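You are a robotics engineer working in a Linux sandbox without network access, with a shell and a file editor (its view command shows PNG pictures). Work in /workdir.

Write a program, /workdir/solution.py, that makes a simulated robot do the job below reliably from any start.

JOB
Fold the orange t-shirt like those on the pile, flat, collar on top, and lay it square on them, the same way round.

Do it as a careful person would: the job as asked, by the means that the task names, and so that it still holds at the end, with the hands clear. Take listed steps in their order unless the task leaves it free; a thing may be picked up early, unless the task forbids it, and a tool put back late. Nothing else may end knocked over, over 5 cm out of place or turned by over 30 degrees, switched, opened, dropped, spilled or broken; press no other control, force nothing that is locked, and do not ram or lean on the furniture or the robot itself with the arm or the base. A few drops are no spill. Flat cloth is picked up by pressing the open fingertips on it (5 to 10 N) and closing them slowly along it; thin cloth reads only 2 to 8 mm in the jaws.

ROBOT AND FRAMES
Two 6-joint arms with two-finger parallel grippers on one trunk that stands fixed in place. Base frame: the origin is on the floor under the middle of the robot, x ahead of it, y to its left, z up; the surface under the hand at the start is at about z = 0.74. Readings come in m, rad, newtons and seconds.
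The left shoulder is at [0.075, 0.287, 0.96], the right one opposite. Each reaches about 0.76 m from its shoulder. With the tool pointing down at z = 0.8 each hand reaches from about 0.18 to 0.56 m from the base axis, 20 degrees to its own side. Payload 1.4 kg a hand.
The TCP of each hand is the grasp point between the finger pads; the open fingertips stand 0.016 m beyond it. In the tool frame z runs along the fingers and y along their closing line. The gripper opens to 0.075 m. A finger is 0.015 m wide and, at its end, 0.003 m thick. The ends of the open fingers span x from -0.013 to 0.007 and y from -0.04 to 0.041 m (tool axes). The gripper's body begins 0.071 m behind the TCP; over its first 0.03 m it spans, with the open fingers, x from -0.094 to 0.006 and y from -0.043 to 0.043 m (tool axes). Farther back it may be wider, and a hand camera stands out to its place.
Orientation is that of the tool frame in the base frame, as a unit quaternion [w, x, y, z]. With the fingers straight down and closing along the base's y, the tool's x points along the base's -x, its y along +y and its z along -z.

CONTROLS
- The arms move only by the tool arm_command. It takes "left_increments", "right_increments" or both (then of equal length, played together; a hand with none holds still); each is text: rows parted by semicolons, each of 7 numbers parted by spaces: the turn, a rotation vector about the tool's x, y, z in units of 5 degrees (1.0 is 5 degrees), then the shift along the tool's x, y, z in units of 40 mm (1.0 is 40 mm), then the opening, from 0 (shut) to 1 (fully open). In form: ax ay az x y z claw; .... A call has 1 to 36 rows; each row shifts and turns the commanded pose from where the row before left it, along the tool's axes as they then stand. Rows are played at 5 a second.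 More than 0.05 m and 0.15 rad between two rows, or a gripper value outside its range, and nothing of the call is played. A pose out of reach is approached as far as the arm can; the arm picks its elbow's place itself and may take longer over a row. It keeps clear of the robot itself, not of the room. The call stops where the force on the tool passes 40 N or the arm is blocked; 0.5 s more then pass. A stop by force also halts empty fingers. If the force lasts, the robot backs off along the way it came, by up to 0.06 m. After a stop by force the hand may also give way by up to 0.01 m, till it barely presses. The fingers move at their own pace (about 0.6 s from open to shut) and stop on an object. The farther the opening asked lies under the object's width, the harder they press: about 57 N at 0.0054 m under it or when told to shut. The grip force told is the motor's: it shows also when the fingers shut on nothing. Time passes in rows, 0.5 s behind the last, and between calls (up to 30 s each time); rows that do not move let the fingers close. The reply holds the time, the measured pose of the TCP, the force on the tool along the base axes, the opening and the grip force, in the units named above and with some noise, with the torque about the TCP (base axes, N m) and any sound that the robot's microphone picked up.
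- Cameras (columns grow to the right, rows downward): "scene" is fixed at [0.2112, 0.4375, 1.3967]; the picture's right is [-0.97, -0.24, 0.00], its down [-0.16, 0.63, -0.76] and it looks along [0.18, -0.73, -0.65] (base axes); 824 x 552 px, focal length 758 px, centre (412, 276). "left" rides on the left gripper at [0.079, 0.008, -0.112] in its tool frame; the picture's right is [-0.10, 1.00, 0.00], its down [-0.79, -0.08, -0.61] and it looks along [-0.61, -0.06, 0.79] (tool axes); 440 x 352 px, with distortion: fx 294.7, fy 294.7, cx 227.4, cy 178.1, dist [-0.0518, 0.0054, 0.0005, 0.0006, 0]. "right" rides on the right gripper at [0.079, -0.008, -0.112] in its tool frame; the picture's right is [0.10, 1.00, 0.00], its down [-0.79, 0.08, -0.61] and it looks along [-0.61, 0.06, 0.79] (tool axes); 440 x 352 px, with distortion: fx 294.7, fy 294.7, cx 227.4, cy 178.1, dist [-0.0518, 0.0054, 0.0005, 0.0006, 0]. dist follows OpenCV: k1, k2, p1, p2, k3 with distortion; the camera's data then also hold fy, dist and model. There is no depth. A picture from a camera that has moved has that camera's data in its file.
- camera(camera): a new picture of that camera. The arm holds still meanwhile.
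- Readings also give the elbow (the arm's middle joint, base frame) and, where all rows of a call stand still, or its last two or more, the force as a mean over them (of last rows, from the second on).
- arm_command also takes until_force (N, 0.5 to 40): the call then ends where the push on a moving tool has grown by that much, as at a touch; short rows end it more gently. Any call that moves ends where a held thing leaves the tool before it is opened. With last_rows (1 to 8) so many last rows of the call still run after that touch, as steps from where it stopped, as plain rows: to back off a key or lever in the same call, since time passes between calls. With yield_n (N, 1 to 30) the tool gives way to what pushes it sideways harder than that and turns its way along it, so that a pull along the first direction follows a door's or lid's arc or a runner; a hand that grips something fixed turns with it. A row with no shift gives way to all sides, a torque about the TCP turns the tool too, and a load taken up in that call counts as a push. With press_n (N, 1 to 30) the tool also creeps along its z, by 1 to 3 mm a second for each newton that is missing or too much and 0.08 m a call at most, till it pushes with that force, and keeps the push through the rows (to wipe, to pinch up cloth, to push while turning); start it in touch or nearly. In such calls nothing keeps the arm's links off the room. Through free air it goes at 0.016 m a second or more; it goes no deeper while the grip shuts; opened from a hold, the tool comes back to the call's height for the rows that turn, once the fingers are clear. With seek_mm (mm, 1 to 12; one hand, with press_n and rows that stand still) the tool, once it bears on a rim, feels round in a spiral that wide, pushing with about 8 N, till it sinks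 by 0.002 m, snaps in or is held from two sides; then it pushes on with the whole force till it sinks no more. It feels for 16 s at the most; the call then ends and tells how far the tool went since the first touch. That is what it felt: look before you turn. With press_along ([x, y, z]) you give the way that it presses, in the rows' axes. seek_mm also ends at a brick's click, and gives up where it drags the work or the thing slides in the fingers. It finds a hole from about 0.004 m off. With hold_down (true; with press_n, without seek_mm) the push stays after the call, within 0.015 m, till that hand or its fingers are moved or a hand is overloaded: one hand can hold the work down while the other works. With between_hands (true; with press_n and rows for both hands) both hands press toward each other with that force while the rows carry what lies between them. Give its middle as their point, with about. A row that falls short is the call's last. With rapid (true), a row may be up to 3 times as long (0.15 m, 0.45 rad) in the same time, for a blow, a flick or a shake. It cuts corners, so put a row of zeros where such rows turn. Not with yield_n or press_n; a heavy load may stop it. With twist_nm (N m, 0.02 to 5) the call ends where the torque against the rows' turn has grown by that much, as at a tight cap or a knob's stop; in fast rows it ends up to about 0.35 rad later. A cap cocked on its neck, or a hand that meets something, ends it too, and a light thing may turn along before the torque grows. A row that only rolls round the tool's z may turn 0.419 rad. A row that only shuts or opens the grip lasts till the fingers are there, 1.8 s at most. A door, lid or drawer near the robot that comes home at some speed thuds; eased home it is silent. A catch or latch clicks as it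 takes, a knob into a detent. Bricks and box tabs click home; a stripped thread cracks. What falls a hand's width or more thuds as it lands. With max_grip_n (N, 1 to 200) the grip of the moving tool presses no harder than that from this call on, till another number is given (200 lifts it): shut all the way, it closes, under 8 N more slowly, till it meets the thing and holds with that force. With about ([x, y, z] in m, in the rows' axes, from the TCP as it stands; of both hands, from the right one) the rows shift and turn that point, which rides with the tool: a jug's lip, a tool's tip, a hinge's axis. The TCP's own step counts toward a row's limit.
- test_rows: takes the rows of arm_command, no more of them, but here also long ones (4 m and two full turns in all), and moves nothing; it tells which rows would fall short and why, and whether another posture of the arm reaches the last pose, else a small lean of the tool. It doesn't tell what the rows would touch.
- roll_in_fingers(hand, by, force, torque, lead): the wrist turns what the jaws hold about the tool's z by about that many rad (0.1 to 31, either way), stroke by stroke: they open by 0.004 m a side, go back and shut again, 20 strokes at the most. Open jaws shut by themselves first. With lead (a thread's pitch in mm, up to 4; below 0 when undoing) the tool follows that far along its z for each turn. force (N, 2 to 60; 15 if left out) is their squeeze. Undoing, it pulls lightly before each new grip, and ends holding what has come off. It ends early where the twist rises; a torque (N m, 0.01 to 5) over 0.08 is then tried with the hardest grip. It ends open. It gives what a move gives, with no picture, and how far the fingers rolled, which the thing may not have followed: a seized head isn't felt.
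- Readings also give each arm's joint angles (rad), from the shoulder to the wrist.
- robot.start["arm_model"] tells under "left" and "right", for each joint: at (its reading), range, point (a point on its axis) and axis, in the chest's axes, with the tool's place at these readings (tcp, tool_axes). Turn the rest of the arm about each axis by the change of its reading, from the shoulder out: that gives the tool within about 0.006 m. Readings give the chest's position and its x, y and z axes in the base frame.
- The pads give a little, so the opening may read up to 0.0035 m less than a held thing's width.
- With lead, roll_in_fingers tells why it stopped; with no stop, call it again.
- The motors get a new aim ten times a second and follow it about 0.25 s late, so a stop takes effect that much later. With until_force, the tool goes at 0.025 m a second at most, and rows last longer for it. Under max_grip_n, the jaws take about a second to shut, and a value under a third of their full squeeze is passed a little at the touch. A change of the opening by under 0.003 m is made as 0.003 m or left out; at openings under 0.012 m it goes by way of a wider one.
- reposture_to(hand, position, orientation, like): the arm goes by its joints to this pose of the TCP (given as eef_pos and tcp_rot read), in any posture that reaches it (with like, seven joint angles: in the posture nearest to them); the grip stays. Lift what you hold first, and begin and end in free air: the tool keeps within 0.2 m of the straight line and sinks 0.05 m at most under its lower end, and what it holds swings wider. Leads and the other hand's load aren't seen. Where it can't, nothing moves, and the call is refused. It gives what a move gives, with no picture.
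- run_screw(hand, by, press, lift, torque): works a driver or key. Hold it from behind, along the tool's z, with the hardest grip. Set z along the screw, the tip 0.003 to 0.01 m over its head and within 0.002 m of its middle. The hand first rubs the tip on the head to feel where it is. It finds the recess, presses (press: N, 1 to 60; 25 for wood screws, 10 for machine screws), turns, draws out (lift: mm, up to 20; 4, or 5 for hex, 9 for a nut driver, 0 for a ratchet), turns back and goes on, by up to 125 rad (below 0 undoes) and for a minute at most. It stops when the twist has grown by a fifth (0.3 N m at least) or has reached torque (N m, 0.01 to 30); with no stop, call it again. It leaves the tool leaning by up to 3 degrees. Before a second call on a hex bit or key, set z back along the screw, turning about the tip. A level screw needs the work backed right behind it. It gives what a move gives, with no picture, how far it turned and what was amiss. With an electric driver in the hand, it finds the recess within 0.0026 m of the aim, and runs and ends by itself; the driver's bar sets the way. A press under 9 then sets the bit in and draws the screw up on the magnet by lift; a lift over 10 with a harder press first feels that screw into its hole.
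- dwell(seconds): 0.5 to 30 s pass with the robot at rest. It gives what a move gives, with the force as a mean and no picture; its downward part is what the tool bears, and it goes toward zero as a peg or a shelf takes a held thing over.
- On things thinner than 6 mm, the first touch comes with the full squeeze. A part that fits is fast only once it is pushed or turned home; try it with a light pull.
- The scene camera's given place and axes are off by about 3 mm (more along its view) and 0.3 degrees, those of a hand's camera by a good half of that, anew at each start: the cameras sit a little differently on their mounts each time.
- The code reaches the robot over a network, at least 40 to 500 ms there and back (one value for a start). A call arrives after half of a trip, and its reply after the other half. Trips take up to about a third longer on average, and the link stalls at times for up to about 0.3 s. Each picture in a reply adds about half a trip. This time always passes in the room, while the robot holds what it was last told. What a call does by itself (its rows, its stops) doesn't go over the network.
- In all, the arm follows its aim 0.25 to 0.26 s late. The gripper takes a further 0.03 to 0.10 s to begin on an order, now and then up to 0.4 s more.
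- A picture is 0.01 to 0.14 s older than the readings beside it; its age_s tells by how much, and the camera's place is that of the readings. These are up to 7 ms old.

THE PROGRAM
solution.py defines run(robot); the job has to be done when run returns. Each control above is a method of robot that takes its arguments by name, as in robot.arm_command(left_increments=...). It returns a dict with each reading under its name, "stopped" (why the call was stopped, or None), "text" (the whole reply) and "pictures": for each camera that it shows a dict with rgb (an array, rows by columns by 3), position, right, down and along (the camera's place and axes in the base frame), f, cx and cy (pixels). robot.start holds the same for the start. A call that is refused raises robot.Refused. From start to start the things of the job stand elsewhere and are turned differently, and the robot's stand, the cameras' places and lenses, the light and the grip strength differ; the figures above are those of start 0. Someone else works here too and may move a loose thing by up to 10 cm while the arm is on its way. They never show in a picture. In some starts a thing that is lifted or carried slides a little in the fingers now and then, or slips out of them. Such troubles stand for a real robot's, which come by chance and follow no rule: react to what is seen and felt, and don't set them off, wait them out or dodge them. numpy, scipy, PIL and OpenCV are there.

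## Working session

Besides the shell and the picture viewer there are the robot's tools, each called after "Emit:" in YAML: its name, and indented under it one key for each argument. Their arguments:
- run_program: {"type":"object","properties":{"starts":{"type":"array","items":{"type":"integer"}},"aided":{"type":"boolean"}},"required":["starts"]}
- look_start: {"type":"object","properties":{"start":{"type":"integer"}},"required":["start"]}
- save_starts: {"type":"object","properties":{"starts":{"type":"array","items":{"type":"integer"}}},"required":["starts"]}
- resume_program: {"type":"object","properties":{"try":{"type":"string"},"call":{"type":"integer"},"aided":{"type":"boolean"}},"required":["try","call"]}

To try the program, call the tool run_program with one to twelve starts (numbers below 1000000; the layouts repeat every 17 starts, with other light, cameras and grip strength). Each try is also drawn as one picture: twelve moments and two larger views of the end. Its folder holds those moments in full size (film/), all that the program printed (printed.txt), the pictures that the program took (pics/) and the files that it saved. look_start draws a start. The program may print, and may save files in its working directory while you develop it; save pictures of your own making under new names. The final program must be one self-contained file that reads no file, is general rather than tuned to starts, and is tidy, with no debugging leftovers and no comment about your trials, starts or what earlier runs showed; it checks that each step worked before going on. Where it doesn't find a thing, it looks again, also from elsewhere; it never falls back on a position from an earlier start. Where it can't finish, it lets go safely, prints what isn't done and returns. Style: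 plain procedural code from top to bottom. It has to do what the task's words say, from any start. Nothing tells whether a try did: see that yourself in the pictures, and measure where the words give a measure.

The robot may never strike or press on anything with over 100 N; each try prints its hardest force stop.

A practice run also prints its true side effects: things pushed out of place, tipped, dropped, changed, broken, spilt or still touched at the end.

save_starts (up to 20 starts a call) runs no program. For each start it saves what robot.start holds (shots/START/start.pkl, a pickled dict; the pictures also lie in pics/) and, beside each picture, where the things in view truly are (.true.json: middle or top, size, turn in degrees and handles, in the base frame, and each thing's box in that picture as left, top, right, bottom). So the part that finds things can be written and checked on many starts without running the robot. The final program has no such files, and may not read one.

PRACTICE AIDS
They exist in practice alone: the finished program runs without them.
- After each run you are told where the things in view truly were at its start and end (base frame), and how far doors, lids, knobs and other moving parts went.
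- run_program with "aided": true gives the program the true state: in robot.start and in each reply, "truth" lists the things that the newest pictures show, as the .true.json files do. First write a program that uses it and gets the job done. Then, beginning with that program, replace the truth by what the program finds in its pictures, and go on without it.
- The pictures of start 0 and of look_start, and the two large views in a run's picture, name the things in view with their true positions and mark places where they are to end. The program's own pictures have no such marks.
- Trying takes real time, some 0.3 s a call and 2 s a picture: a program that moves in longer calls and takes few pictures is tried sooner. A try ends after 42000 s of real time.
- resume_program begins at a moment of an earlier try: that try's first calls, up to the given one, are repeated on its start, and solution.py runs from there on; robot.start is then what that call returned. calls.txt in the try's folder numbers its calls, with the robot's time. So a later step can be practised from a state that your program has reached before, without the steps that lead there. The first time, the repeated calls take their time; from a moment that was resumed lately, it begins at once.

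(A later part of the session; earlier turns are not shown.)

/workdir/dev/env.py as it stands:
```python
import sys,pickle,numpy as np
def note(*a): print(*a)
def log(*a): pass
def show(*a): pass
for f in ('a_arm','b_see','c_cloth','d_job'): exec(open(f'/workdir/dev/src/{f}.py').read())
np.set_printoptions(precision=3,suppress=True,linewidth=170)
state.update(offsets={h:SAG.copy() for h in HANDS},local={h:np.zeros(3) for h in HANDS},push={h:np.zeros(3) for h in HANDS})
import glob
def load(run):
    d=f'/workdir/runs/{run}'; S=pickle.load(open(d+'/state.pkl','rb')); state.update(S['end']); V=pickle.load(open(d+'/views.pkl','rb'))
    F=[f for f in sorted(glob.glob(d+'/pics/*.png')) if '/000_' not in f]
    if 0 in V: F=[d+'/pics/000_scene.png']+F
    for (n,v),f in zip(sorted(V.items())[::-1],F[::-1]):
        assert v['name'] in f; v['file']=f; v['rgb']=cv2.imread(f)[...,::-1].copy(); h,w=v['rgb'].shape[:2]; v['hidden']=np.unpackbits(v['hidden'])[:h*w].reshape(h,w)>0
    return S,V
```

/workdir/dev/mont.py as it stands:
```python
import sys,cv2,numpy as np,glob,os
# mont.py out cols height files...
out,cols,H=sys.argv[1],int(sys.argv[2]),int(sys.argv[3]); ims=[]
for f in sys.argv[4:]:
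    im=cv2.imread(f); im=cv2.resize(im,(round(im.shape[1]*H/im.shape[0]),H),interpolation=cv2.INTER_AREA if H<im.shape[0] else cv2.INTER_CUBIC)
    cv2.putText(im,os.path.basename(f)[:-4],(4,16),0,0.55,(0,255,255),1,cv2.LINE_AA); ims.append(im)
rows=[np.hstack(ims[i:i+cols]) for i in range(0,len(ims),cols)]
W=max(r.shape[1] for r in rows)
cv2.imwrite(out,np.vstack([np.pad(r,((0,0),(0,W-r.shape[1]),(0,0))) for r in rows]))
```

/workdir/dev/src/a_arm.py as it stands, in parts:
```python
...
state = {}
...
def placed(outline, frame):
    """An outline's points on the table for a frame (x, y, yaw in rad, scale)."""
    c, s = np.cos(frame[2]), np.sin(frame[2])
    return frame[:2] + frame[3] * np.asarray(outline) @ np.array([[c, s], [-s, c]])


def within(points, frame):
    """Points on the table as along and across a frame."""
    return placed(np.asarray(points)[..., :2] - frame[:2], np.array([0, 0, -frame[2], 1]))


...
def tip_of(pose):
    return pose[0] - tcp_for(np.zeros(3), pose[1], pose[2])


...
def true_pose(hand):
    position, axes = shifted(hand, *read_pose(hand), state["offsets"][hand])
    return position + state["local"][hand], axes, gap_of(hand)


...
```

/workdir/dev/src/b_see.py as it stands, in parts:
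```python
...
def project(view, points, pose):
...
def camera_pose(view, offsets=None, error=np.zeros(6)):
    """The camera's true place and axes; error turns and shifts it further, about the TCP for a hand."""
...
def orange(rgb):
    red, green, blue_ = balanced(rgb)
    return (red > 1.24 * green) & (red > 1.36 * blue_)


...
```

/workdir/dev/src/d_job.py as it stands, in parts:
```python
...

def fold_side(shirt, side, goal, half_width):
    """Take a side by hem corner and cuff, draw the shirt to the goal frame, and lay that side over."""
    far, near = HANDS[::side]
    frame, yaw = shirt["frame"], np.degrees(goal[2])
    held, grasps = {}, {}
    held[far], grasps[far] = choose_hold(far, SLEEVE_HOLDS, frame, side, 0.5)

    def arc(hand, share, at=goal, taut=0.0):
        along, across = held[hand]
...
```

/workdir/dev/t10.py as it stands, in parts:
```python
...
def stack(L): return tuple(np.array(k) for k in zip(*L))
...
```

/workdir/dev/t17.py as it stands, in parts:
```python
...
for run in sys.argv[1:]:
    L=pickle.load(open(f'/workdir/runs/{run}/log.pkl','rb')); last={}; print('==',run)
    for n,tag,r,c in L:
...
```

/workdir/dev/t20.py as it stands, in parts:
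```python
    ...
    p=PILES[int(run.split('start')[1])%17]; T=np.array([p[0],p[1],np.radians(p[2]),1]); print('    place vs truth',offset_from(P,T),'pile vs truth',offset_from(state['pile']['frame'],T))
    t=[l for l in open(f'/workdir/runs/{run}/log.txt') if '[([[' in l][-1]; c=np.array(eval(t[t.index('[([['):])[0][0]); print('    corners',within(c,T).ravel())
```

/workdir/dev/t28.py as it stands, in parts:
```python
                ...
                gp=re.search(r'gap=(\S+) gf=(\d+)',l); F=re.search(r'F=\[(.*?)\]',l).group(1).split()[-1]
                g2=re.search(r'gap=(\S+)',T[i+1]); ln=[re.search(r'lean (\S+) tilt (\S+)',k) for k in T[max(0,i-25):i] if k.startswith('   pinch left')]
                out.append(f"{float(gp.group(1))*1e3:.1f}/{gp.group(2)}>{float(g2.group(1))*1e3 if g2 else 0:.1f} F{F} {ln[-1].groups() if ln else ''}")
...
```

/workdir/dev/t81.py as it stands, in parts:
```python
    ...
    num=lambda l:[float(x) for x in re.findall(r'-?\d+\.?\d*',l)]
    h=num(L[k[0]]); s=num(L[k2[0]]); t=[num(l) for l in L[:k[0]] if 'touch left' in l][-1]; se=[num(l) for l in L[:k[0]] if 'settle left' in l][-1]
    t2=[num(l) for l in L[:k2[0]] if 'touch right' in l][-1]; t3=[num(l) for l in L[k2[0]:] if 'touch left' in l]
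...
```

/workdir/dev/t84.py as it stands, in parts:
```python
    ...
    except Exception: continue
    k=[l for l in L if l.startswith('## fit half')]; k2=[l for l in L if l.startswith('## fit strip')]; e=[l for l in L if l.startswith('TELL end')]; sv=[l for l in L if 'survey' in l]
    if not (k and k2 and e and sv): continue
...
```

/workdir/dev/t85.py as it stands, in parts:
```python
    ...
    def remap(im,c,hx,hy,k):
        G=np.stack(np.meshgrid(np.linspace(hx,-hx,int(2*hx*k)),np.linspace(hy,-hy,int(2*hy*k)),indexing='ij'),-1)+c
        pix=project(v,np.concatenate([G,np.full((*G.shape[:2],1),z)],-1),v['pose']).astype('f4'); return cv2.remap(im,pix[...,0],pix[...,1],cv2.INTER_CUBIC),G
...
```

Emit:
run_program:
  starts: [215,224,182,183,197,130,132,216,200,220,223,185]
  aided: true

```text
start 215: the program ran to its end; ended at 254 s after 123 calls; force stops 0; side effects: none; picture: runs/147_start215/film.png
truly, at the start (base frame, m): orange t-shirt middle [0.481, -0.057, 0.742], its own corners (two of the hem, then the upper outer ends) [[0.204, -0.212, 0.742], [0.241, 0.151, 0.742], [0.635, 0.203, 0.743], [0.579, -0.343, 0.743]], the middle of its top edge [0.704, -0.08, 0.742], 100% lying open; folded blue t-shirt middle [0.399, 0.404, 0.771], turned -69.0 degrees; folded grey t-shirt middle [0.401, 0.408, 0.75], turned -70.0 degrees
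truly, at the end (base frame, m): orange t-shirt middle [0.385, 0.427, 0.793], its own corners (two of the hem, then the upper outer ends) [[0.474, 0.493, 0.79], [0.486, 0.479, 0.788], [0.421, 0.448, 0.799], [0.395, 0.42, 0.792]], the middle of its top edge [0.489, 0.463, 0.793], 28% lying open; folded blue t-shirt middle [0.394, 0.415, 0.771], turned -67.0 degrees; folded grey t-shirt middle [0.4, 0.41, 0.75], turned -70.0 degrees
before blue [0, 0] 0 grey [3, 3] -1; after blue [-1, 12] 2 grey [3, 5] -1; start blue [0, 0] 0 sep 22 ; [107] off slide -0.004 hang 0.018
s30 blue [0, 0] 0 sep 23 ; top 0.826; top 0.824; top 0.817; [123] off pile [0.    0.017 1.477] [0.226 0.213]
end blue [0, 0] 0 [[-105, -83, 57], [89, -108, 43], [94, 119, 69], [-114, 106, 48]] sep 19 top 0.812
The t-shirt lies folded on the pile.

start 224: the program ran to its end; ended at 262 s after 135 calls; force stops 0; side effects: none; picture: runs/147_start224/film.png
truly, at the start (base frame, m): orange t-shirt middle [0.514, -0.114, 0.742], its own corners (two of the hem, then the upper outer ends) [[0.252, -0.293, 0.742], [0.257, 0.071, 0.742], [0.644, 0.158, 0.743], [0.637, -0.39, 0.743]], the middle of its top edge [0.738, -0.117, 0.742], 100% lying open; folded blue t-shirt middle [0.501, 0.345, 0.771], turned -96.0 degrees
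truly, at the end (base frame, m): orange t-shirt middle [0.507, 0.371, 0.795], its own corners (two of the hem, then the upper outer ends) [[0.607, 0.385, 0.79], [0.616, 0.35, 0.787], [0.537, 0.404, 0.791], [0.519, 0.366, 0.793]], the middle of its top edge [0.618, 0.357, 0.789], 26% lying open; folded blue t-shirt middle [0.501, 0.365, 0.771], turned -96.0 degrees; folded grey t-shirt middle [0.502, 0.342, 0.75], turned -97.0 degrees
before blue [0, 0] 0 grey [1, -4] -1; after blue [2, 6] -1 grey [1, -3] -1; start blue [0, 0] 0 sep 6 ; [119] off slide 0.015 hang 0.018
s30 blue [-5, 14] 1 sep 39 ; top 0.83; top 0.825; top 0.82; [135] off pile [0.004 0.018 3.162] [0.219 0.215]
end blue [-5, 14] 1 [[-94, -84, 54], [112, -71, 68], [105, 114, 50], [-109, 101, 52]] sep 36 top 0.82
The t-shirt lies folded on the pile.

start 182: the program ran to its end; ended at 248 s after 123 calls; force stops 0; side effects: none; picture: runs/147_start182/film.png
truly, at the start (base frame, m): orange t-shirt middle [0.462, -0.022, 0.742], its own corners (two of the hem, then the upper outer ends) [[0.199, -0.201, 0.742], [0.205, 0.164, 0.743], [0.593, 0.25, 0.743], [0.584, -0.299, 0.743]], the middle of its top edge [0.686, -0.026, 0.742], 100% lying open; folded blue t-shirt middle [0.442, 0.472, 0.771], turned -91.0 degrees; folded grey t-shirt middle [0.442, 0.472, 0.75], turned -93.0 degrees
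truly, at the end (base frame, m): orange t-shirt middle [0.434, 0.485, 0.794], its own corners (two of the hem, then the upper outer ends) [[0.537, 0.512, 0.791], [0.545, 0.49, 0.787], [0.489, 0.523, 0.801], [0.429, 0.462, 0.801]], the middle of its top edge [0.546, 0.483, 0.79], 25% lying open; folded blue t-shirt middle [0.441, 0.486, 0.771], turned -92.0 degrees; folded grey t-shirt middle [0.442, 0.474, 0.75], turned -93.0 degrees
before blue [0, 0] 0 grey [0, 0] -2; after blue [1, 11] 0 grey [0, 2] -2; start blue [0, 0] 0 sep 10 ; [107] off slide 0.006 hang 0.009
s30 blue [-2, 3] -1 sep 28 ; top 0.833; top 0.825; top 0.821; [123] off pile [-0.009  0.004  0.781] [0.222 0.207]
end blue [-2, 3] -1 [[-104, -100, 49], [98, -105, 52], [89, 96, 75], [-120, 87, 50]] sep 24 top 0.817
The t-shirt lies folded on the pile.

start 183: the program ran to its end; ended at 260 s after 135 calls; force stops 0; side effects: none; picture: runs/147_start183/film.png
truly, at the start (base frame, m): orange t-shirt middle [0.542, -0.135, 0.742], its own corners (two of the hem, then the upper outer ends) [[0.253, -0.266, 0.742], [0.321, 0.093, 0.743], [0.717, 0.111, 0.742], [0.615, -0.428, 0.743]], the middle of its top edge [0.762, -0.177, 0.742], 100% lying open; folded blue t-shirt middle [0.427, 0.36, 0.771], turned -117.0 degrees; folded grey t-shirt middle [0.428, 0.365, 0.75], turned -118.0 degrees
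truly, at the end (base frame, m): orange t-shirt middle [0.431, 0.369, 0.793], its own corners (two of the hem, then the upper outer ends) [[0.525, 0.345, 0.794], [0.496, 0.299, 0.791], [0.474, 0.4, 0.795], [0.44, 0.35, 0.787]], the middle of its top edge [0.528, 0.322, 0.783], 28% lying open; folded blue t-shirt middle [0.43, 0.367, 0.771], turned -117.0 degrees; folded grey t-shirt middle [0.428, 0.366, 0.75], turned -118.0 degrees
before blue [0, 0] 0 grey [-1, 5] -1; after blue [-1, 8] 0 grey [-2, 6] -1; start blue [0, 0] 0 sep 32 ; [119] off slide -0.0 hang 0.009
s30 blue [0, 0] 0 sep 48 ; top 0.824; top 0.818; top 0.811; [135] off pile [-0.005  0.002 -7.527] [0.221 0.218]
end blue [0, 0] 0 [[-123, -80, 54], [85, -122, 36], [118, 98, 53], [-99, 102, 44]] sep 54 top 0.811
The t-shirt lies folded on the pile.

start 197: the program ran to its end; ended at 258 s after 135 calls; force stops 0; side effects: none; picture: runs/147_start197/film.png
truly, at the start (base frame, m): orange t-shirt middle [0.523, -0.108, 0.742], its own corners (two of the hem, then the upper outer ends) [[0.249, -0.268, 0.742], [0.279, 0.095, 0.742], [0.672, 0.155, 0.743], [0.627, -0.392, 0.742]], the middle of its top edge [0.746, -0.126, 0.742], 100% lying open
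truly, at the end (base frame, m): orange t-shirt middle [0.539, 0.391, 0.794], its own corners (two of the hem, then the upper outer ends) [[0.644, 0.369, 0.794], [0.647, 0.341, 0.794], [0.596, 0.416, 0.795], [0.524, 0.386, 0.792]], the middle of its top edge [0.637, 0.353, 0.806], 26% lying open; folded blue t-shirt middle [0.539, 0.387, 0.771], turned -110.0 degrees; folded grey t-shirt middle [0.536, 0.381, 0.75], turned -109.0 degrees
before blue [0, 0] 0 grey [0, -1] -1; after blue [2, 7] -2 grey [1, 0] -1; start blue [0, 0] 0 sep 12 ; [119] off slide 0.005 hang 0.001
s30 blue [0, 0] 0 sep 32 ; top 0.825; top 0.819; top 0.816; [135] off pile [ 0.001  0.003 -2.189] [0.218 0.208]
end blue [0, 0] 0 [[-107, -90, 51], [109, -97, 41], [93, 100, 60], [-107, 90, 54]] sep 28 top 0.815
The t-shirt lies folded on the pile.

start 130: the program ran to its end; ended at 310 s after 141 calls; force stops 0; side effects: none; picture: runs/147_start130/film.png
truly, at the start (base frame, m): orange t-shirt middle [0.481, -0.057, 0.742], its own corners (two of the hem, then the upper outer ends) [[0.204, -0.212, 0.742], [0.241, 0.151, 0.742], [0.635, 0.203, 0.743], [0.579, -0.343, 0.743]], the middle of its top edge [0.704, -0.08, 0.742], 100% lying open; folded blue t-shirt middle [0.399, 0.404, 0.771], turned -69.0 degrees; folded grey t-shirt middle [0.401, 0.408, 0.75], turned -70.0 degrees
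truly, at the end (base frame, m): orange t-shirt middle [0.386, 0.429, 0.793], its own corners (two of the hem, then the upper outer ends) [[0.478, 0.5, 0.793], [0.487, 0.437, 0.797], [0.428, 0.478, 0.793], [0.383, 0.407, 0.791]], the middle of its top edge [0.488, 0.467, 0.799], 26% lying open; folded blue t-shirt middle [0.379, 0.429, 0.771], turned -64.0 degrees; folded grey t-shirt middle [0.399, 0.41, 0.75], turned -70.0 degrees
before blue [0, 0] 0 grey [3, 3] -1; after blue [-3, 12] 2 grey [2, 6] -1; start blue [0, 0] 0 sep 18 ; [117] off slide 0.018 hang -0.0
s30 blue [-6, 19] 3 sep 59 ; top 0.829; Trying again: a shirt is no longer where it was seen.
top 0.827; top 0.821; [141] off pile [0.005 0.018 3.407] [0.227 0.201]
end blue [-6, 19] 3 [[-101, -80, 51], [126, -62, 36], [101, 112, 43], [-112, 100, 51]] sep 64 top 0.815
The t-shirt lies folded on the pile.

start 132: the program ran to its end; ended at 280 s after 135 calls; force stops 0; side effects: none; picture: runs/147_start132/film.png
truly, at the start (base frame, m): orange t-shirt middle [0.542, -0.135, 0.742], its own corners (two of the hem, then the upper outer ends) [[0.253, -0.266, 0.742], [0.321, 0.093, 0.743], [0.717, 0.111, 0.742], [0.615, -0.428, 0.743]], the middle of its top edge [0.762, -0.177, 0.742], 100% lying open; folded blue t-shirt middle [0.427, 0.36, 0.771], turned -117.0 degrees; folded grey t-shirt middle [0.428, 0.365, 0.75], turned -118.0 degrees
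truly, at the end (base frame, m): orange t-shirt middle [0.438, 0.371, 0.794], its own corners (two of the hem, then the upper outer ends) [[0.522, 0.332, 0.793], [0.52, 0.312, 0.793], [0.504, 0.376, 0.797], [0.429, 0.359, 0.79]], the middle of its top edge [0.535, 0.316, 0.783], 26% lying open; folded blue t-shirt middle [0.432, 0.366, 0.771], turned -119.0 degrees; folded grey t-shirt middle [0.428, 0.365, 0.75], turned -118.0 degrees
before blue [0, 0] 0 grey [-1, 5] -1; after blue [2, 8] -2 grey [-1, 5] -1; start blue [0, 0] 0 sep 24 ; [119] off slide 0.003 hang -0.002
s30 blue [0, 0] 0 sep 32 ; top 0.831; top 0.829; top 0.825; [135] off pile [ 0.002  0.008 -6.093] [0.219 0.203]
end blue [0, 0] 0 [[-107, -86, 54], [122, -90, 59], [112, 91, 58], [-100, 100, 48]] sep 20 top 0.817
The t-shirt lies folded on the pile.

start 216: the program ran to its end; ended at 254 s after 130 calls; force stops 0; side effects: none; picture: runs/147_start216/film.png
truly, at the start (base frame, m): orange t-shirt middle [0.462, -0.022, 0.742], its own corners (two of the hem, then the upper outer ends) [[0.199, -0.2, 0.742], [0.205, 0.164, 0.743], [0.593, 0.25, 0.743], [0.585, -0.299, 0.743]], the middle of its top edge [0.686, -0.026, 0.742], 100% lying open; folded blue t-shirt middle [0.442, 0.472, 0.771], turned -91.0 degrees; folded grey t-shirt middle [0.442, 0.472, 0.75], turned -93.0 degrees
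truly, at the end (base frame, m): orange t-shirt middle [0.436, 0.483, 0.794], its own corners (two of the hem, then the upper outer ends) [[0.542, 0.505, 0.785], [0.542, 0.486, 0.789], [0.486, 0.536, 0.801], [0.44, 0.455, 0.79]], the middle of its top edge [0.548, 0.469, 0.793], 25% lying open; folded blue t-shirt middle [0.435, 0.497, 0.771], turned -90.0 degrees; folded grey t-shirt middle [0.442, 0.473, 0.75], turned -93.0 degrees
before blue [0, 0] 0 grey [0, 0] -2; after blue [0, 7] 0 grey [0, 0] -2; start blue [0, 0] 0 sep 13 ; [106] off slide 0.021 hang 0.006
s30 blue [-7, 17] 0 sep 28 ; top 0.825; Trying again: a shirt is no longer where it was seen.
top 0.824; top 0.822; [130] off pile [-0.008  0.004 -1.388] [0.221 0.196]
end blue [-7, 18] 1 [[-114, -90, 53], [103, -100, 51], [98, 90, 70], [-114, 89, 57]] sep 19 top 0.818
The t-shirt lies folded on the pile.

start 200: the program ran to its end; ended at 290 s after 134 calls; force stops 0; side effects: none; picture: runs/147_start200/film.png
truly, at the start (base frame, m): orange t-shirt middle [0.542, -0.135, 0.742], its own corners (two of the hem, then the upper outer ends) [[0.253, -0.266, 0.742], [0.321, 0.093, 0.743], [0.717, 0.111, 0.742], [0.615, -0.428, 0.743]], the middle of its top edge [0.762, -0.177, 0.742], 100% lying open; folded blue t-shirt middle [0.427, 0.36, 0.771], turned -117.0 degrees; folded grey t-shirt middle [0.428, 0.365, 0.75], turned -118.0 degrees
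truly, at the end (base frame, m): orange t-shirt middle [0.43, 0.37, 0.794], its own corners (two of the hem, then the upper outer ends) [[0.533, 0.341, 0.789], [0.513, 0.304, 0.789], [0.5, 0.413, 0.805], [0.408, 0.367, 0.801]], the middle of its top edge [0.526, 0.307, 0.783], 24% lying open; folded blue t-shirt middle [0.429, 0.362, 0.771], turned -118.0 degrees; folded grey t-shirt middle [0.428, 0.365, 0.75], turned -118.0 degrees
before blue [0, 0] 0 grey [-1, 5] -1; after blue [1, 3] -1 grey [-1, 5] -1; start blue [0, 0] 0 sep 14 ; [118] off slide 0.002 hang 0.004
s30 blue [0, 0] 0 sep 42 ; top 0.834; top 0.829; top 0.818; [134] off pile [ 0.     0.005 -3.468] [0.221 0.19 ]
end blue [0, 0] 0 [[-112, -83, 46], [106, -86, 59], [109, 92, 59], [-102, 95, 56]] sep 42 top 0.818
The t-shirt lies folded on the pile.

start 220: the program ran to its end; ended at 255 s after 125 calls; force stops 0; side effects: none; picture: runs/147_start220/film.png
truly, at the start (base frame, m): orange t-shirt middle [0.457, -0.112, 0.742], its own corners (two of the hem, then the upper outer ends) [[0.193, -0.289, 0.742], [0.201, 0.075, 0.742], [0.589, 0.159, 0.743], [0.578, -0.389, 0.742]], the middle of its top edge [0.681, -0.117, 0.742], 100% lying open; folded blue t-shirt middle [0.356, 0.334, 0.771], turned -98.0 degrees; folded grey t-shirt middle [0.357, 0.328, 0.75], turned -100.0 degrees
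truly, at the end (base frame, m): orange t-shirt middle [0.354, 0.345, 0.794], its own corners (two of the hem, then the upper outer ends) [[0.468, 0.336, 0.795], [0.467, 0.317, 0.798], [0.405, 0.401, 0.799], [0.33, 0.329, 0.79]], the middle of its top edge [0.46, 0.325, 0.803], 25% lying open; folded blue t-shirt middle [0.36, 0.344, 0.771], turned -99.0 degrees; folded grey t-shirt middle [0.357, 0.329, 0.75], turned -100.0 degrees
before blue [0, 0] 0 grey [2, -6] -2; after blue [3, 10] -1 grey [2, -5] -2; start blue [0, 0] 0 sep 13 ; [109] off slide -0.003 hang 0.004
s30 blue [0, 0] 0 sep 13 ; top 0.826; top 0.82; top 0.821; [125] off pile [ 0.002  0.    -0.876] [0.221 0.199]
end blue [0, 0] 0 [[-118, -94, 57], [113, -91, 43], [103, 88, 58], [-94, 92, 46]] sep 19 top 0.815
The t-shirt lies folded on the pile.

start 223: the program ran to its end; ended at 247 s after 124 calls; force stops 0; side effects: none; picture: runs/147_start223/film.png
truly, at the start (base frame, m): orange t-shirt middle [0.436, -0.041, 0.742], its own corners (two of the hem, then the upper outer ends) [[0.176, -0.223, 0.742], [0.177, 0.142, 0.743], [0.563, 0.233, 0.743], [0.562, -0.316, 0.743]], the middle of its top edge [0.66, -0.042, 0.742], 100% lying open; folded blue t-shirt middle [0.388, 0.411, 0.771], turned -61.0 degrees; folded grey t-shirt middle [0.388, 0.412, 0.75], turned -63.0 degrees
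truly, at the end (base frame, m): orange t-shirt middle [0.373, 0.42, 0.794], its own corners (two of the hem, then the upper outer ends) [[0.455, 0.494, 0.792], [0.469, 0.477, 0.79], [0.394, 0.49, 0.797], [0.4, 0.393, 0.79]], the middle of its top edge [0.472, 0.477, 0.793], 25% lying open; folded blue t-shirt middle [0.383, 0.421, 0.771], turned -62.0 degrees; folded grey t-shirt middle [0.386, 0.417, 0.75], turned -63.0 degrees
before blue [0, 0] 0 grey [0, 1] -2; after blue [0, 11] -1 grey [1, 6] -2; start blue [0, 0] 0 sep 30 ; [108] off slide -0.001 hang -0.0
s30 blue [0, 0] 0 sep 26 ; top 0.832; top 0.829; top 0.818; [124] off pile [-0.005  0.004  3.276] [0.229 0.202]
end blue [0, 0] 0 [[-111, -94, 57], [98, -91, 60], [83, 108, 61], [-106, 90, 49]] sep 22 top 0.816
The t-shirt lies folded on the pile.

start 185: the program ran to its end; ended at 253 s after 121 calls; force stops 0; side effects: none; picture: runs/147_start185/film.png
truly, at the start (base frame, m): orange t-shirt middle [0.493, -0.005, 0.742], its own corners (two of the hem, then the upper outer ends) [[0.231, -0.184, 0.742], [0.236, 0.181, 0.743], [0.624, 0.267, 0.743], [0.616, -0.281, 0.743]], the middle of its top edge [0.717, -0.008, 0.742], 100% lying open; folded blue t-shirt middle [0.515, 0.451, 0.771], turned -72.0 degrees; folded grey t-shirt middle [0.517, 0.458, 0.75], turned -74.0 degrees
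truly, at the end (base frame, m): orange t-shirt middle [0.494, 0.46, 0.794], its own corners (two of the hem, then the upper outer ends) [[0.592, 0.507, 0.792], [0.614, 0.491, 0.794], [0.515, 0.527, 0.801], [0.514, 0.439, 0.79]], the middle of its top edge [0.598, 0.483, 0.793], 26% lying open; folded blue t-shirt middle [0.512, 0.459, 0.771], turned -72.0 degrees
before blue [0, 0] 0 grey [4, 6] -2; after blue [0, 9] 0 grey [3, 7] -1; start blue [0, 0] 0 sep 10 ; [105] off slide -0.001 hang 0.009
s30 blue [0, 0] 0 sep 26 ; top 0.831; top 0.821; top 0.814; [121] off pile [-0.01   0.007  2.622] [0.227 0.202]
end blue [0, 0] 0 [[-121, -90, 59], [97, -98, 43], [95, 87, 51], [-119, 100, 50]] sep 27 top 0.814
The t-shirt lies folded on the pile.
```

```bash
cd /workdir/dev; python3 t49.py '147*'; python3 t87.py '147*'; python3 fin2.py /tmp/f.png 380 '147*'; grep -h "## place" ../runs/147_start130/log.txt ../runs/147_start216/log.txt
```

```text
147_start130 [235. 213. 232. 213.   3. 191. 205. 211.] [-13.  -7. -10.  -7. -10. -12.   1.   6.  -7.]
147_start132 [237. 210. 238. 208.  -2. 190. 205. 205.] [ -3.  -4. -15.  -6.  -9.  -9.   0.   7.  -7.]
147_start182 [232. 211. 231. 211.   1. 194. 206. 211.] [-12.  -4. -12.  -9.  -9. -10.   0.   6.  -6.]
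147_start183 [242. 226. 241. 226.   2. 203. 217. 225.] [  1.  -4. -16.  -1.  -2.  -8.  -0.   7.  -7.]
147_start185 [239. 212. 239. 212.  -2. 194. 205. 212.] [ -5.  -9. -13.  -8.  -3. -10.   1.   6.  -7.]
147_start197 [226. 215. 226. 210.  -4. 199. 210. 204.] [ -8.  -6. -13. -16.  -7.  -8.  -3.  12.  -9.]
147_start200 [236. 200. 238. 198.  -2. 180. 192. 197.] [ -6. -11. -19.  -7.  -9. -15.   0.   5.  -5.]
147_start215 [234. 238. 233. 238.   0. 206. 229. 235.] [-8. -2. -5. -8. -6. -5.  2.  6. -7.]
147_start216 [228. 201. 228. 199.  -2. 189. 197. 198.] [ -8.  -8. -17. -13. -10. -14.  -0.   6.  -6.]
147_start220 [243. 205. 242. 204.  -2. 196. 202. 203.] [-13.  -6. -13. -10. -10. -10.   0.   5.  -5.]
147_start223 [245. 213. 244. 213.   2. 190. 203. 213.] [ -8.  -5. -12.  -9.  -8. -11.   2.   5.  -7.]
147_start224 [225. 223. 224. 223.  -1. 200. 218. 217.] [ -6.  -5. -11.  -7.  -3.  -8.  -1.   7.  -6.]
mean [235. 214. 235. 213.  -1. 194. 207. 211.] sd [ 6. 10.  6. 11.  2.  7. 10. 11.]
 run    n    L    R  s1a  s1x  s2a  s2x  b1a  b1x  b2a  b2x   bR   bL  e1a  e1x  e2a  e2x   eR   eL  wid
 147  130   94   96  402  -69  376   66   53   24  -21  -12  -58  114   55   26  -15  -20  -74  100  174
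 147  200   87   95  387  -84  369   57   40   69  -20  -14  -79  103   42   72  -22   -9  -83   95  178
 147  220   93   97  395  -75  383   60   36   60  -31  -20  -76   87   34   64  -29  -18  -88   91  180
 147  132   92   98  384  -61  360   39   46   33  -10  -11  -88   90   53   38   -7  -11  -97   85  181
 147  185   91  100  391  -84  378   54   31   48   -2  -37  -75   94   33   65    8  -19  -93   91  184
 147  224   94  102  377  -61  352   36   22   37    3   -7  -97  102   23   41   10    2  -91   94  185
 147  216   90   95  383  -67  373   61   36   45  -11  -31  -88  110   50   60    5  -21  -92   98  190
 147  197   93  100  389  -62  352   46   26   36  -38   -1  -73   87   48   45  -11   -7  -98   99  197
 147  223   94   97  394  -77  377   57   46   42   -4  -41  -97   97   50   53   11  -36  -98   99  198
 147  182   94   98  387  -69  370   61   33   34  -21  -29  -94  107   54   47   -4  -16 -107   94  201
 147  183   92  102  364  -51  355   24   25   40   24  -23 -113   89   30   49   21  -11 -126   94  219
 147  215   99  102  390  -48  381   49   28   24   -3  -11  -69  102   47   10   12   -4 -115  112  227
 147  192   93   98  387  -67  369   51   35   41  -11  -20  -84   99   43   48   -2  -14  -97   96  193
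   0   31    3    2    9   11   11   12    9   13   16   12   14    9   10   17   15    9   13    6   16
 nan   30   56   63  -42   68   -7  -44  -53  -41   46   -6  -34  -14   -2  -45   66   17  -92   56  100
## place 0.8148148148148148
## place 0.8582375478927203
## place 0.6666666666666666
## place 0.18811881188118812
## place 0.9393939393939394
## place 0.7859778597785978
## place 0.7857142857142857
## place 0.2261904761904762
numpy/lib/_function_base_impl.py:3065: RuntimeWarning: invalid value encountered in divide
  c /= stddev[:, None]
numpy/lib/_function_base_impl.py:3066: RuntimeWarning: invalid value encountered in divide
  c /= stddev[None, :]
```

View /tmp/f.png

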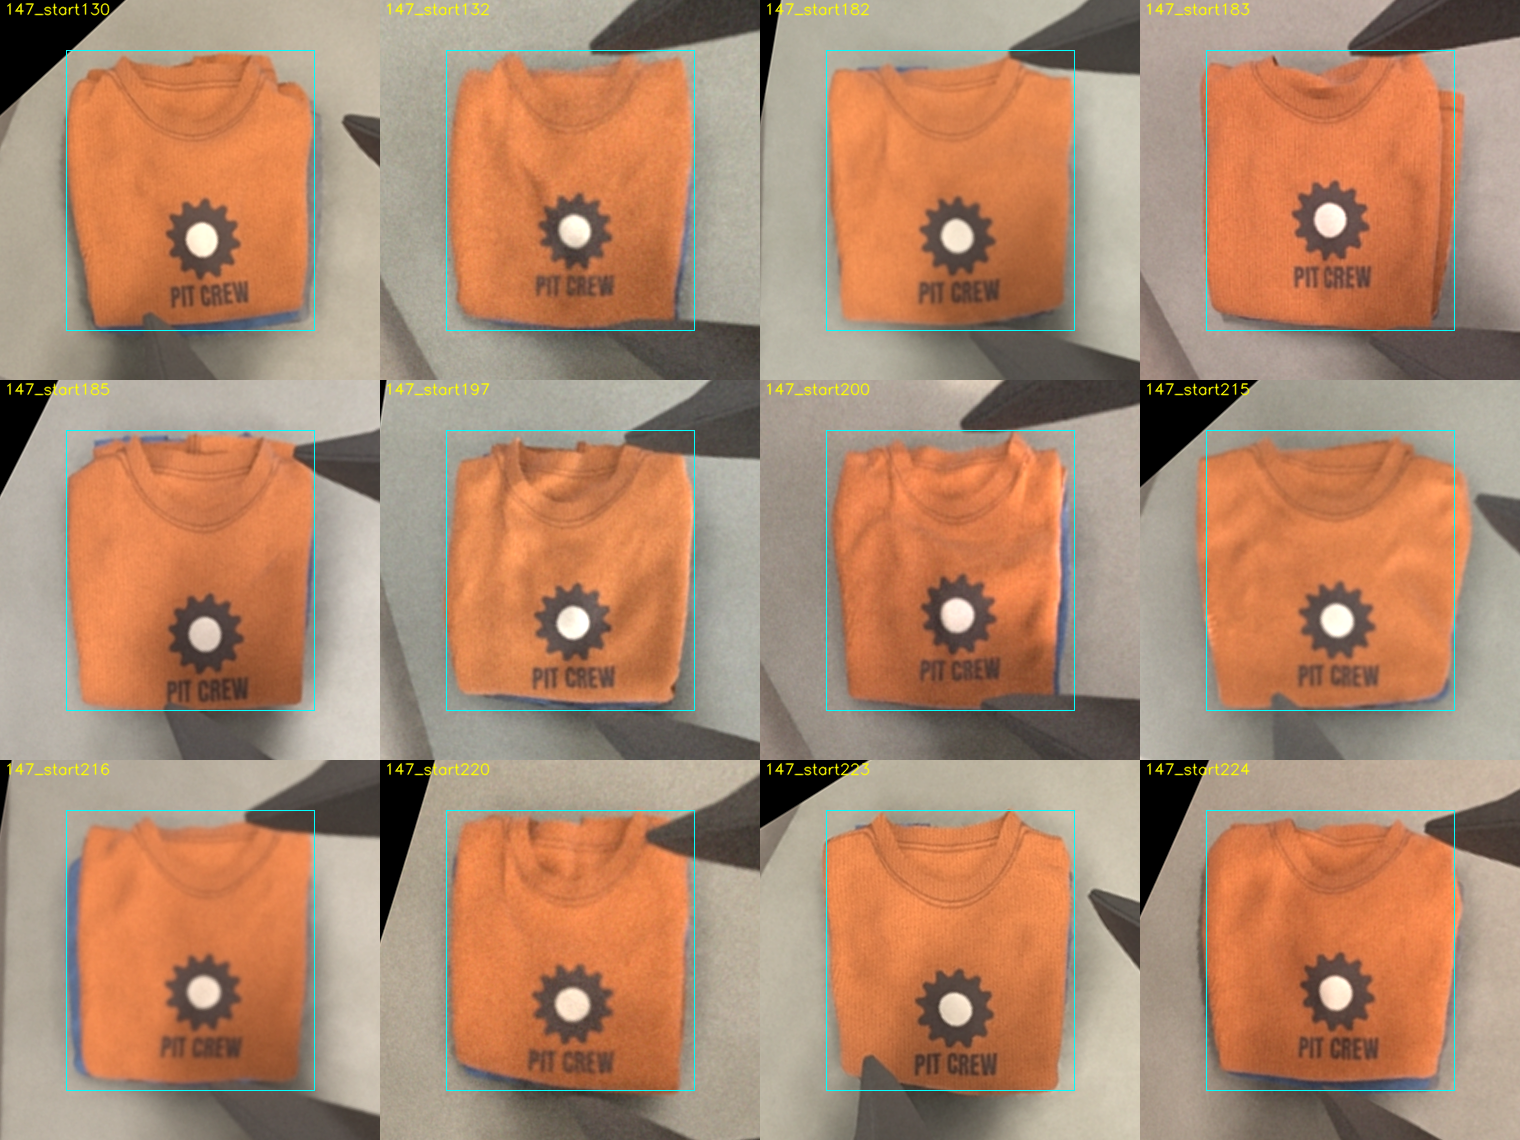

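```bash
cd /workdir/dev; cat > t91.py <<'E'
# rectified views after the first fold, in the shirt's frame
from env import *
ims=[]
for a in sys.argv[1:]:
    run=glob.glob('/workdir/runs/'+a)[0].split('/')[-1]; S,V=load(run); L=pickle.load(open(f'/workdir/runs/{run}/log.pkl','rb'))
    n=[n for n in S if n!='end' and S[n][0].get('shirt',{}).get('form')=='half'][0]; sh=S[n][0]['shirt']; v=[v for k,v in sorted(V.items()) if k<n and v['name']=='left'][-1]
    G=placed(np.stack(np.meshgrid(np.linspace(0.52,0.2,320),np.linspace(0.14,-0.12,260),indexing='ij'),-1),sh['frame'])
    pix=project(v,np.concatenate([G,np.full((*G.shape[:2],1),0.745)],-1),camera_pose(v)).astype('f4'); im=cv2.remap(v['rgb'],pix[...,0],pix[...,1],cv2.INTER_CUBIC)
    g=im[...,0].astype(float); m=np.median(g[orange(im)]); im=np.clip((g/m-0.6)*420,0,255).astype('u1'); cv2.putText(im,run[-3:],(4,14),0,0.5,255,1,cv2.LINE_AA); cv2.circle(im,(140+48,520-391),3,255,1); ims.append(im)
    T=open(f'/workdir/runs/{run}/log.txt').read().split('\n'); k=[i for i,l in enumerate(T) if l.startswith('## fit half')][0]
    print(run[-3:],[l for l in T[:k] if 'pinch left' in l][-1][14:],[l for l in T[:k] if 'settle left' in l][-1][14:],[l.split('gap=')[1][:6] for l in T[:k] if ' l tip' in l and 'fold_side' in l][-4:-1],[l.split('err=')[1].split(' F')[0] for l in T[:k] if ' l tip' in l and 'fold_side' in l][-2],(sh['outline'][:3,1]*1000).round(),round(S['end']['half_width']*1e3),(sh['frame'][1:3]*[1000,57.3]).round())
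cols=6; rows=[np.hstack(ims[i:i+cols]) for i in range(0,len(ims),cols)]; W=max(r.shape[1] for r in rows)
cv2.imwrite('/tmp/s.png',np.vstack([np.pad(r,((0,0),(0,W-r.shape[1]))) for r in rows]))
E
python3 t91.py 147*215 147*183 147*224 147*132 147*197 147*216 147*130 147*182 147*220 147*223 147*200 147*185 2>&1; python3 - <<'E'
from env import *
import subprocess
fs=[]
for r in ('147_start130','147_start216'):
    S,V=load(r); L=pickle.load(open(f'/workdir/runs/{r}/log.pkl','rb')); fs+=[V[n]['file'] for n,tag,_,_ in L if 'even_up' in tag and n in V]
subprocess.run(['python3','mont.py','/tmp/m.png','4','280']+fs)
E
```

```text
215 [0.62  0.179] change 0 lean -1.0 tilt -20.0  [ 6. -4.] 0.98 58 ['0.0016', '0.0016', '0.0016'] [-5.  3.  0.] [ 78.  90. 102.] 98 [5. 1.]
183 [0.699 0.098] change -1 lean -1.0 tilt -42.0  [ 13. -11.] 0.99 89 ['0.0013', '0.0013', '0.0013'] [-3.  2. -1.] [81. 85. 87.] 99 [-4.  3.]
224 [0.635 0.132] change -1 lean -1.0 tilt -26.0  [ 9. -9.] 0.98 60 ['0.0016', '0.0016', '0.0016'] [-4.  2.  1.] [79. 88. 96.] 99 [6. 1.]
132 [0.7   0.092] change -1 lean -1.0 tilt -43.0  [  4. -11.] 0.99 89 ['0.0016', '0.0016', '0.0016'] [-4.  3.  1.] [80. 87. 91.] 98 [-2.  2.]
197 [0.659 0.134] change -1 lean -1.0 tilt -31.0  [-0. -3.] 0.99 67 ['0.0016', '0.0016', '0.0016'] [-4. -1.  1.] [81. 88. 95.] 98 [1. 1.]
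216 [0.578 0.223] change 0 lean -1.0 tilt -9.0  [ -7. -12.] 0.99 66 ['0.0027', '0.0026', '0.0026'] [-4.  2.  1.] [79. 82. 83.] 97 [14.  0.]
130 [0.618 0.178] change 0 lean -1.0 tilt -20.0  [ 3. -4.] 0.98 58 ['0.0019', '0.0019', '0.0019'] [-4.  3.  1.] [70. 82. 97.] 98 [7. 0.]
182 [0.585 0.225] change 0 lean -1.0 tilt -11.0  [  5. -15.] 0.98 61 ['0.0019', '0.0019', '0.0018'] [-4.  2.  2.] [74. 87. 96.] 98 [7. 0.]
220 [0.572 0.135] change 0 lean -1.0 tilt -12.0  [14. -2.] 0.98 54 ['0.0028', '0.0028', '0.0028'] [-4.  2.  0.] [82. 91. 96.] 99 [-3.  1.]
223 [0.55 0.21] change 0 lean -1.0 tilt -3.0  [17. -5.] 0.98 54 ['0.0021', '0.0021', '0.0021'] [-5.  2.  0.] [75. 88. 97.] 99 [7. 1.]
200 [0.701 0.094] change -1 lean -1.0 tilt -43.0  [  6. -12.] 0.99 91 ['0.0018', '0.0018', '0.0018'] [-3.  3.  2.] [79. 82. 86.] 97 [-3.  2.]
185 [0.607 0.242] change 0 lean -1.0 tilt -15.0  [10. -6.] 0.98 57 ['0.0451', '0.0024', '0.0024'] [-4.  1.  0.] [78. 80. 89.] 99 [ 8. -1.]
```

View /tmp/s.png

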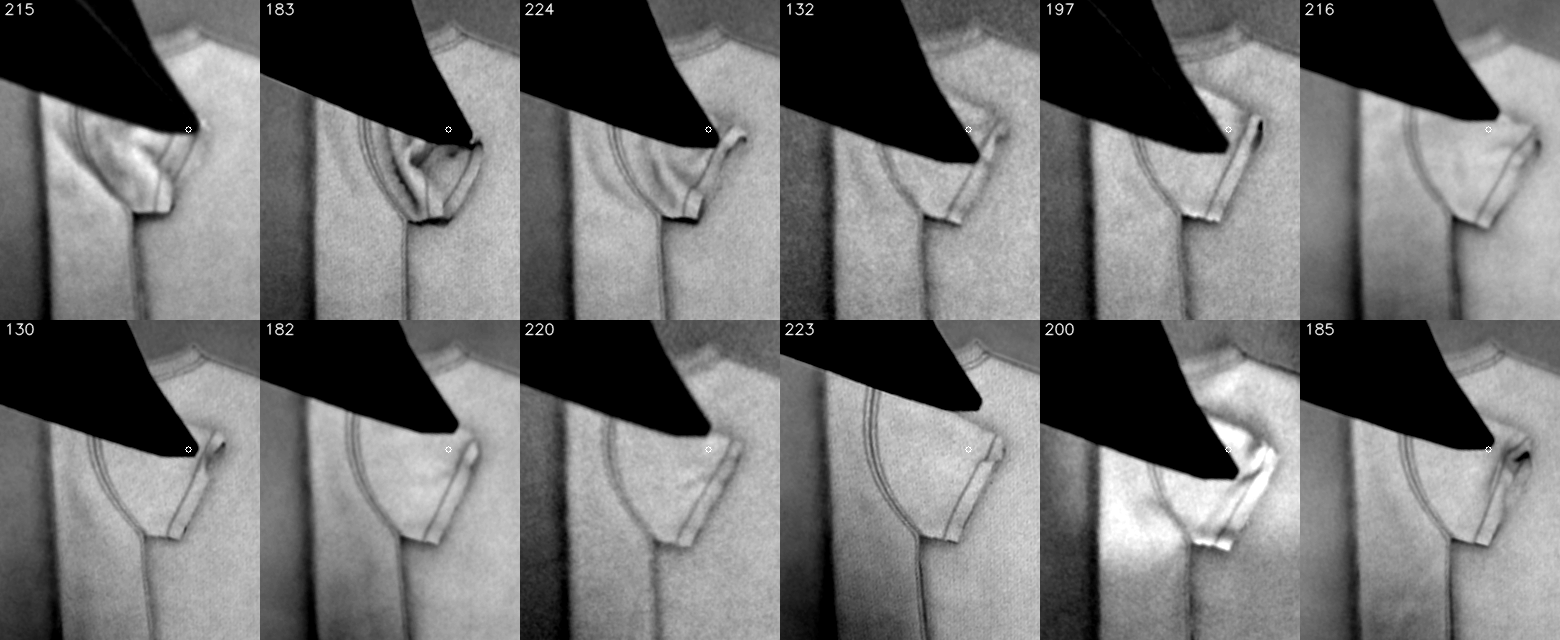

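View /tmp/m.png

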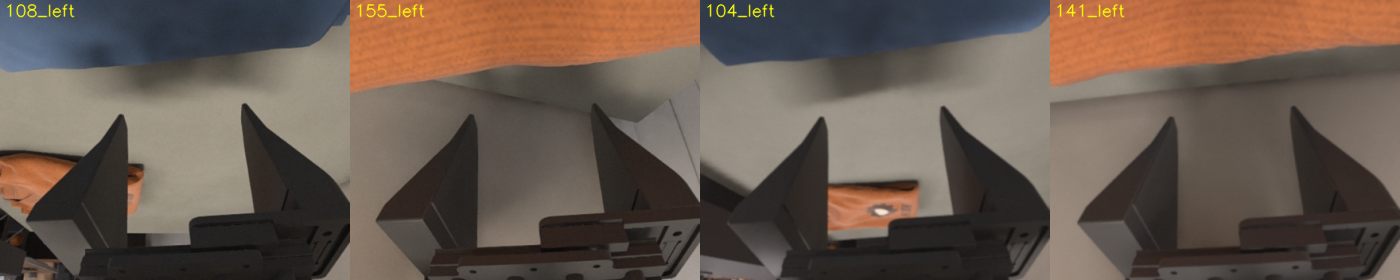

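```bash
cd /workdir/dev; cat > t92.py <<'E'
from env import *
import re
R=[]
for d in [k for a in sys.argv[1:] for k in sorted(glob.glob('/workdir/runs/'+a))]:
    try: L=pickle.load(open(d+'/log.pkl','rb')); S=pickle.load(open(d+'/state.pkl','rb'))
    except Exception: continue
    T=[(n,tag,o) for n,tag,r,_ in L for o in r.get('truth',[]) if 'own_corners' in o]
    N=[n for n in S if n!='end' and S[n][0].get('shirt',{}).get('form')=='half']
    if not N or not T: continue
    n=N[0]; sh=S[n][0]['shirt']; F=[k for k in L if k[0]<n and 'fold_side' in k[1] and 'left_finger_gap' in k[2]]; P=[k for k in F if k[1].startswith('pinch')]
    o=[o for k,_,o in T if k<n][-1]; c=within(np.array(o['own_corners']),sh['frame'])[2]; state.update(S[F[-2][0]][0]); state['reply']=F[-2][2]; tip=tip_of(true_pose('left')); t=within(tip,sh['frame'])
    fl=S[F[0][0]][0]['shirt']; state.update(S[P[-1][0]][0]); state['reply']=P[-1][2]; pp=true_pose('left'); tp=within(tip_of(pp),fl['frame']); oo=[o for k,_,o in T if k<=P[-1][0]][-1]
    R.append([int(d.split('/')[-1][:3]),int(d.split('start')[1]),F[-2][2]['left_finger_gap']*1e4,F[-2][2]['left_finger_force'],P[-1][2]['left_ft_force'][2],np.degrees(np.arcsin(pp[1][2,0])),np.degrees(pp[1][2,1]),*tp*1e3,*t*1e3,tip[2]*1e3-740,sh['outline'][1:3,1].mean()*1e3,c[0]*1e3,(c[1]-t[1])*1e3])
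R=np.array(R); R=R[np.argsort(R[:,-1])]
print(*[f'{k:>4}' for k in 'run n gap gf Fz tilt lean pa px ta tx tz L ca dx'.split()])
for r in R: print(*[f'{k:4.0f}' for k in r])
print(*[f'{k:4.0f}' for k in R.mean(0)]); print(*[f'{k:4.0f}' for k in R.std(0)]); print(*[f'{k*100:4.0f}' for k in np.corrcoef(R.T)[-1]]);  print(*[f'{k*100:4.0f}' for k in np.corrcoef(R.T)[2]])
E
python3 t92.py '089*' '090*' '112*' '125*' '147*'
```

```text
 run    n  gap   gf   Fz tilt lean   pa   px   ta   tx   tz    L   ca   dx
 125  212   20   10   12  -13    0  370  255  395  -62   14   67  365  -60
 112  185   27   54   10  -15   -0  370  254  392  -66   15   80  385  -41
 147  200   18   50    2  -45   -0  377  252  387  -66   16   84  388  -29
 125  200   15   50    1  -45   -1  376  252  390  -56   15   89  388  -28
 147  185   24   54    7  -15   -0  368  254  387  -65   14   85  393  -25
  90  148   26   57   12  -10    0  371  253  390  -50   13   94  398  -24
 147  216   26   56   14  -10   -0  372  254  387  -73   15   83  386  -22
  89  134   20   54   13  -14   -0  367  254  390  -61   16   93  399  -21
 125  206   19   50   11   -1   -0  361  255  393  -49   14   90  395  -20
 147  220   28    9   11  -12   -0  374  255  391  -58   14   93  399  -19
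  89  133   22   59   13   -6   -0  366  255  398  -44   15   96  399  -18
 112  189   29    7   12   -2    0  365  257  395  -50   17   92  401  -18
  90  145   26   51   11   -9    0  367  256  391  -46   16   98  403  -17
 147  132   16   50    2  -45   -1  379  251  386  -64   15   89  388  -17
 125  204   14   57   11  -10    0  362  255  394  -50   16   95  402  -17
 147  223   21   50   10   -2   -0  366  255  389  -63   14   93  396  -16
 125  209   20   57   10   -4    0  373  255  405  -48   13   97  407  -16
  90  138   23   50   15   -2   -0  368  255  394  -55   17   93  398  -15
 147  182   18   57   14  -10   -0  366  252  393  -62   16   92  392  -14
  89  131   15   57   11  -10   -0  367  254  394  -44   15   99  398  -14
  90  142   20   59   11  -20   -0  376  254  391  -57   16   91  396  -14
 147  130   19   52   13  -21   -0  375  253  392  -63   14   89  405  -14
 112  195   20   52   16  -13    0  364  255  395  -70   16   89  394  -14
  90  146   15   52    4  -34   -0  380  251  392  -59   14   96  391  -13
 125  196   22   51   14   -9    0  363  257  390  -48   18  100  405  -12
 125  202   22   53   15  -14   -1  368  253  390  -65   14   92  400  -11
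  89  128   28   51   12   -8   -0  371  256  390  -44   15  102  404  -11
 125  199   21   57   11  -11   -0  370  254  393  -46   14  101  397  -11
  90  141   25   13   12   -3    0  366  257  404  -47   15  100  409   -9
 125  201   20   59    9   -5    0  365  258  398  -54   13   95  401   -9
 112  181   19   52    9  -21   -0  377  254  400  -48   15   99  400   -9
 125  211   21   56   10   -2    0  372  256  391  -65   15   94  392   -9
  89  127   19   52   12  -12    0  370  255  394  -51   15   95  405   -9
  89  132   16   50    4  -46   -0  380  253  386  -54   16   93  377   -9
 147  197   16   53    4  -33   -0  377  252  387  -69   15   91  397   -9
  89  126   19   56   15   -2   -0  367  256  392  -56   16   99  398   -9
 112  192   20   57   13   -3    0  367  258  402  -53   16   96  411   -9
 112  179   23   51   12   -8   -0  367  256  391  -47   17  102  407   -8
  89  137   17   52    9   -1    2  363  260  401  -46   17  101  408   -8
 125  197   16   53    5  -33   -0  375  253  393  -61   15   95  399   -8
 147  224   16   58    6  -28   -0  382  255  388  -64   15   92  380   -8
  90  143   22   56   12   -1   -0  369  255  392  -66   17   93  398   -7
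  90  139   16   57    8  -27   -1  381  253  392  -58   13   96  388   -7
  89  135   22   22   10  -12    0  367  256  397  -44   13  100  409   -7
  89  136   16   57   12  -11   -0  370  255  395  -49   16  101  402   -7
 112  194   21   56   13   -2   -0  368  258  392  -69   15   90  392   -5
  89  129   16   53    6  -34   -0  378  253  391  -51   14   95  388   -4
 125  198   20   46    9  -21   -0  374  254  401  -49   15  100  404   -4
  90  144   18   52   14  -12   -0  363  256  399  -49   14   99  402   -3
  90  147   20   42   10  -21   -0  375  253  399  -53   15  100  411   -3
 112  183   16   50    2  -45   -0  380  253  391  -61   13   89  373   -1
 147  183   13   50    2  -45   -0  380  253  384  -70   13   86  369    0
  89  130   19   52    7  -21    0  376  253  399  -43   15  106  407    1
 112  182   15   57   14  -10   -0  365  253  398  -50   17   99  389    4
 112  193   16   59    9  -20   -0  376  253  395  -59   16   96  388    4
  90  140   16   50   10  -17    0  373  255  390  -61   14   94  394    4
 147  215   16   52   11  -21   -0  376  253  388  -62   14   96  391   10
 112  191   15   50   13  -16    2  366  271  394  -56   17   90  389   12
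 112  186   16   54   13  -11    0  366  253  394  -53   13  102  401   13
  90  149   16   50    5  -45   -1  379  252  386  -64   16   86  389   15
 113  172   20   50   10  -17   -0  371  255  393  -56   15   94  396  -11
  22   32    4   12    4   13    0    6    3    5    8    1    6   10   12
 -21  -16  -43   27   -2  -13   12   14   14    7   11    2   57   19  100
  -5    4  100  -40   44   53    5  -34   16    9   13    6   -4   33  -43
```

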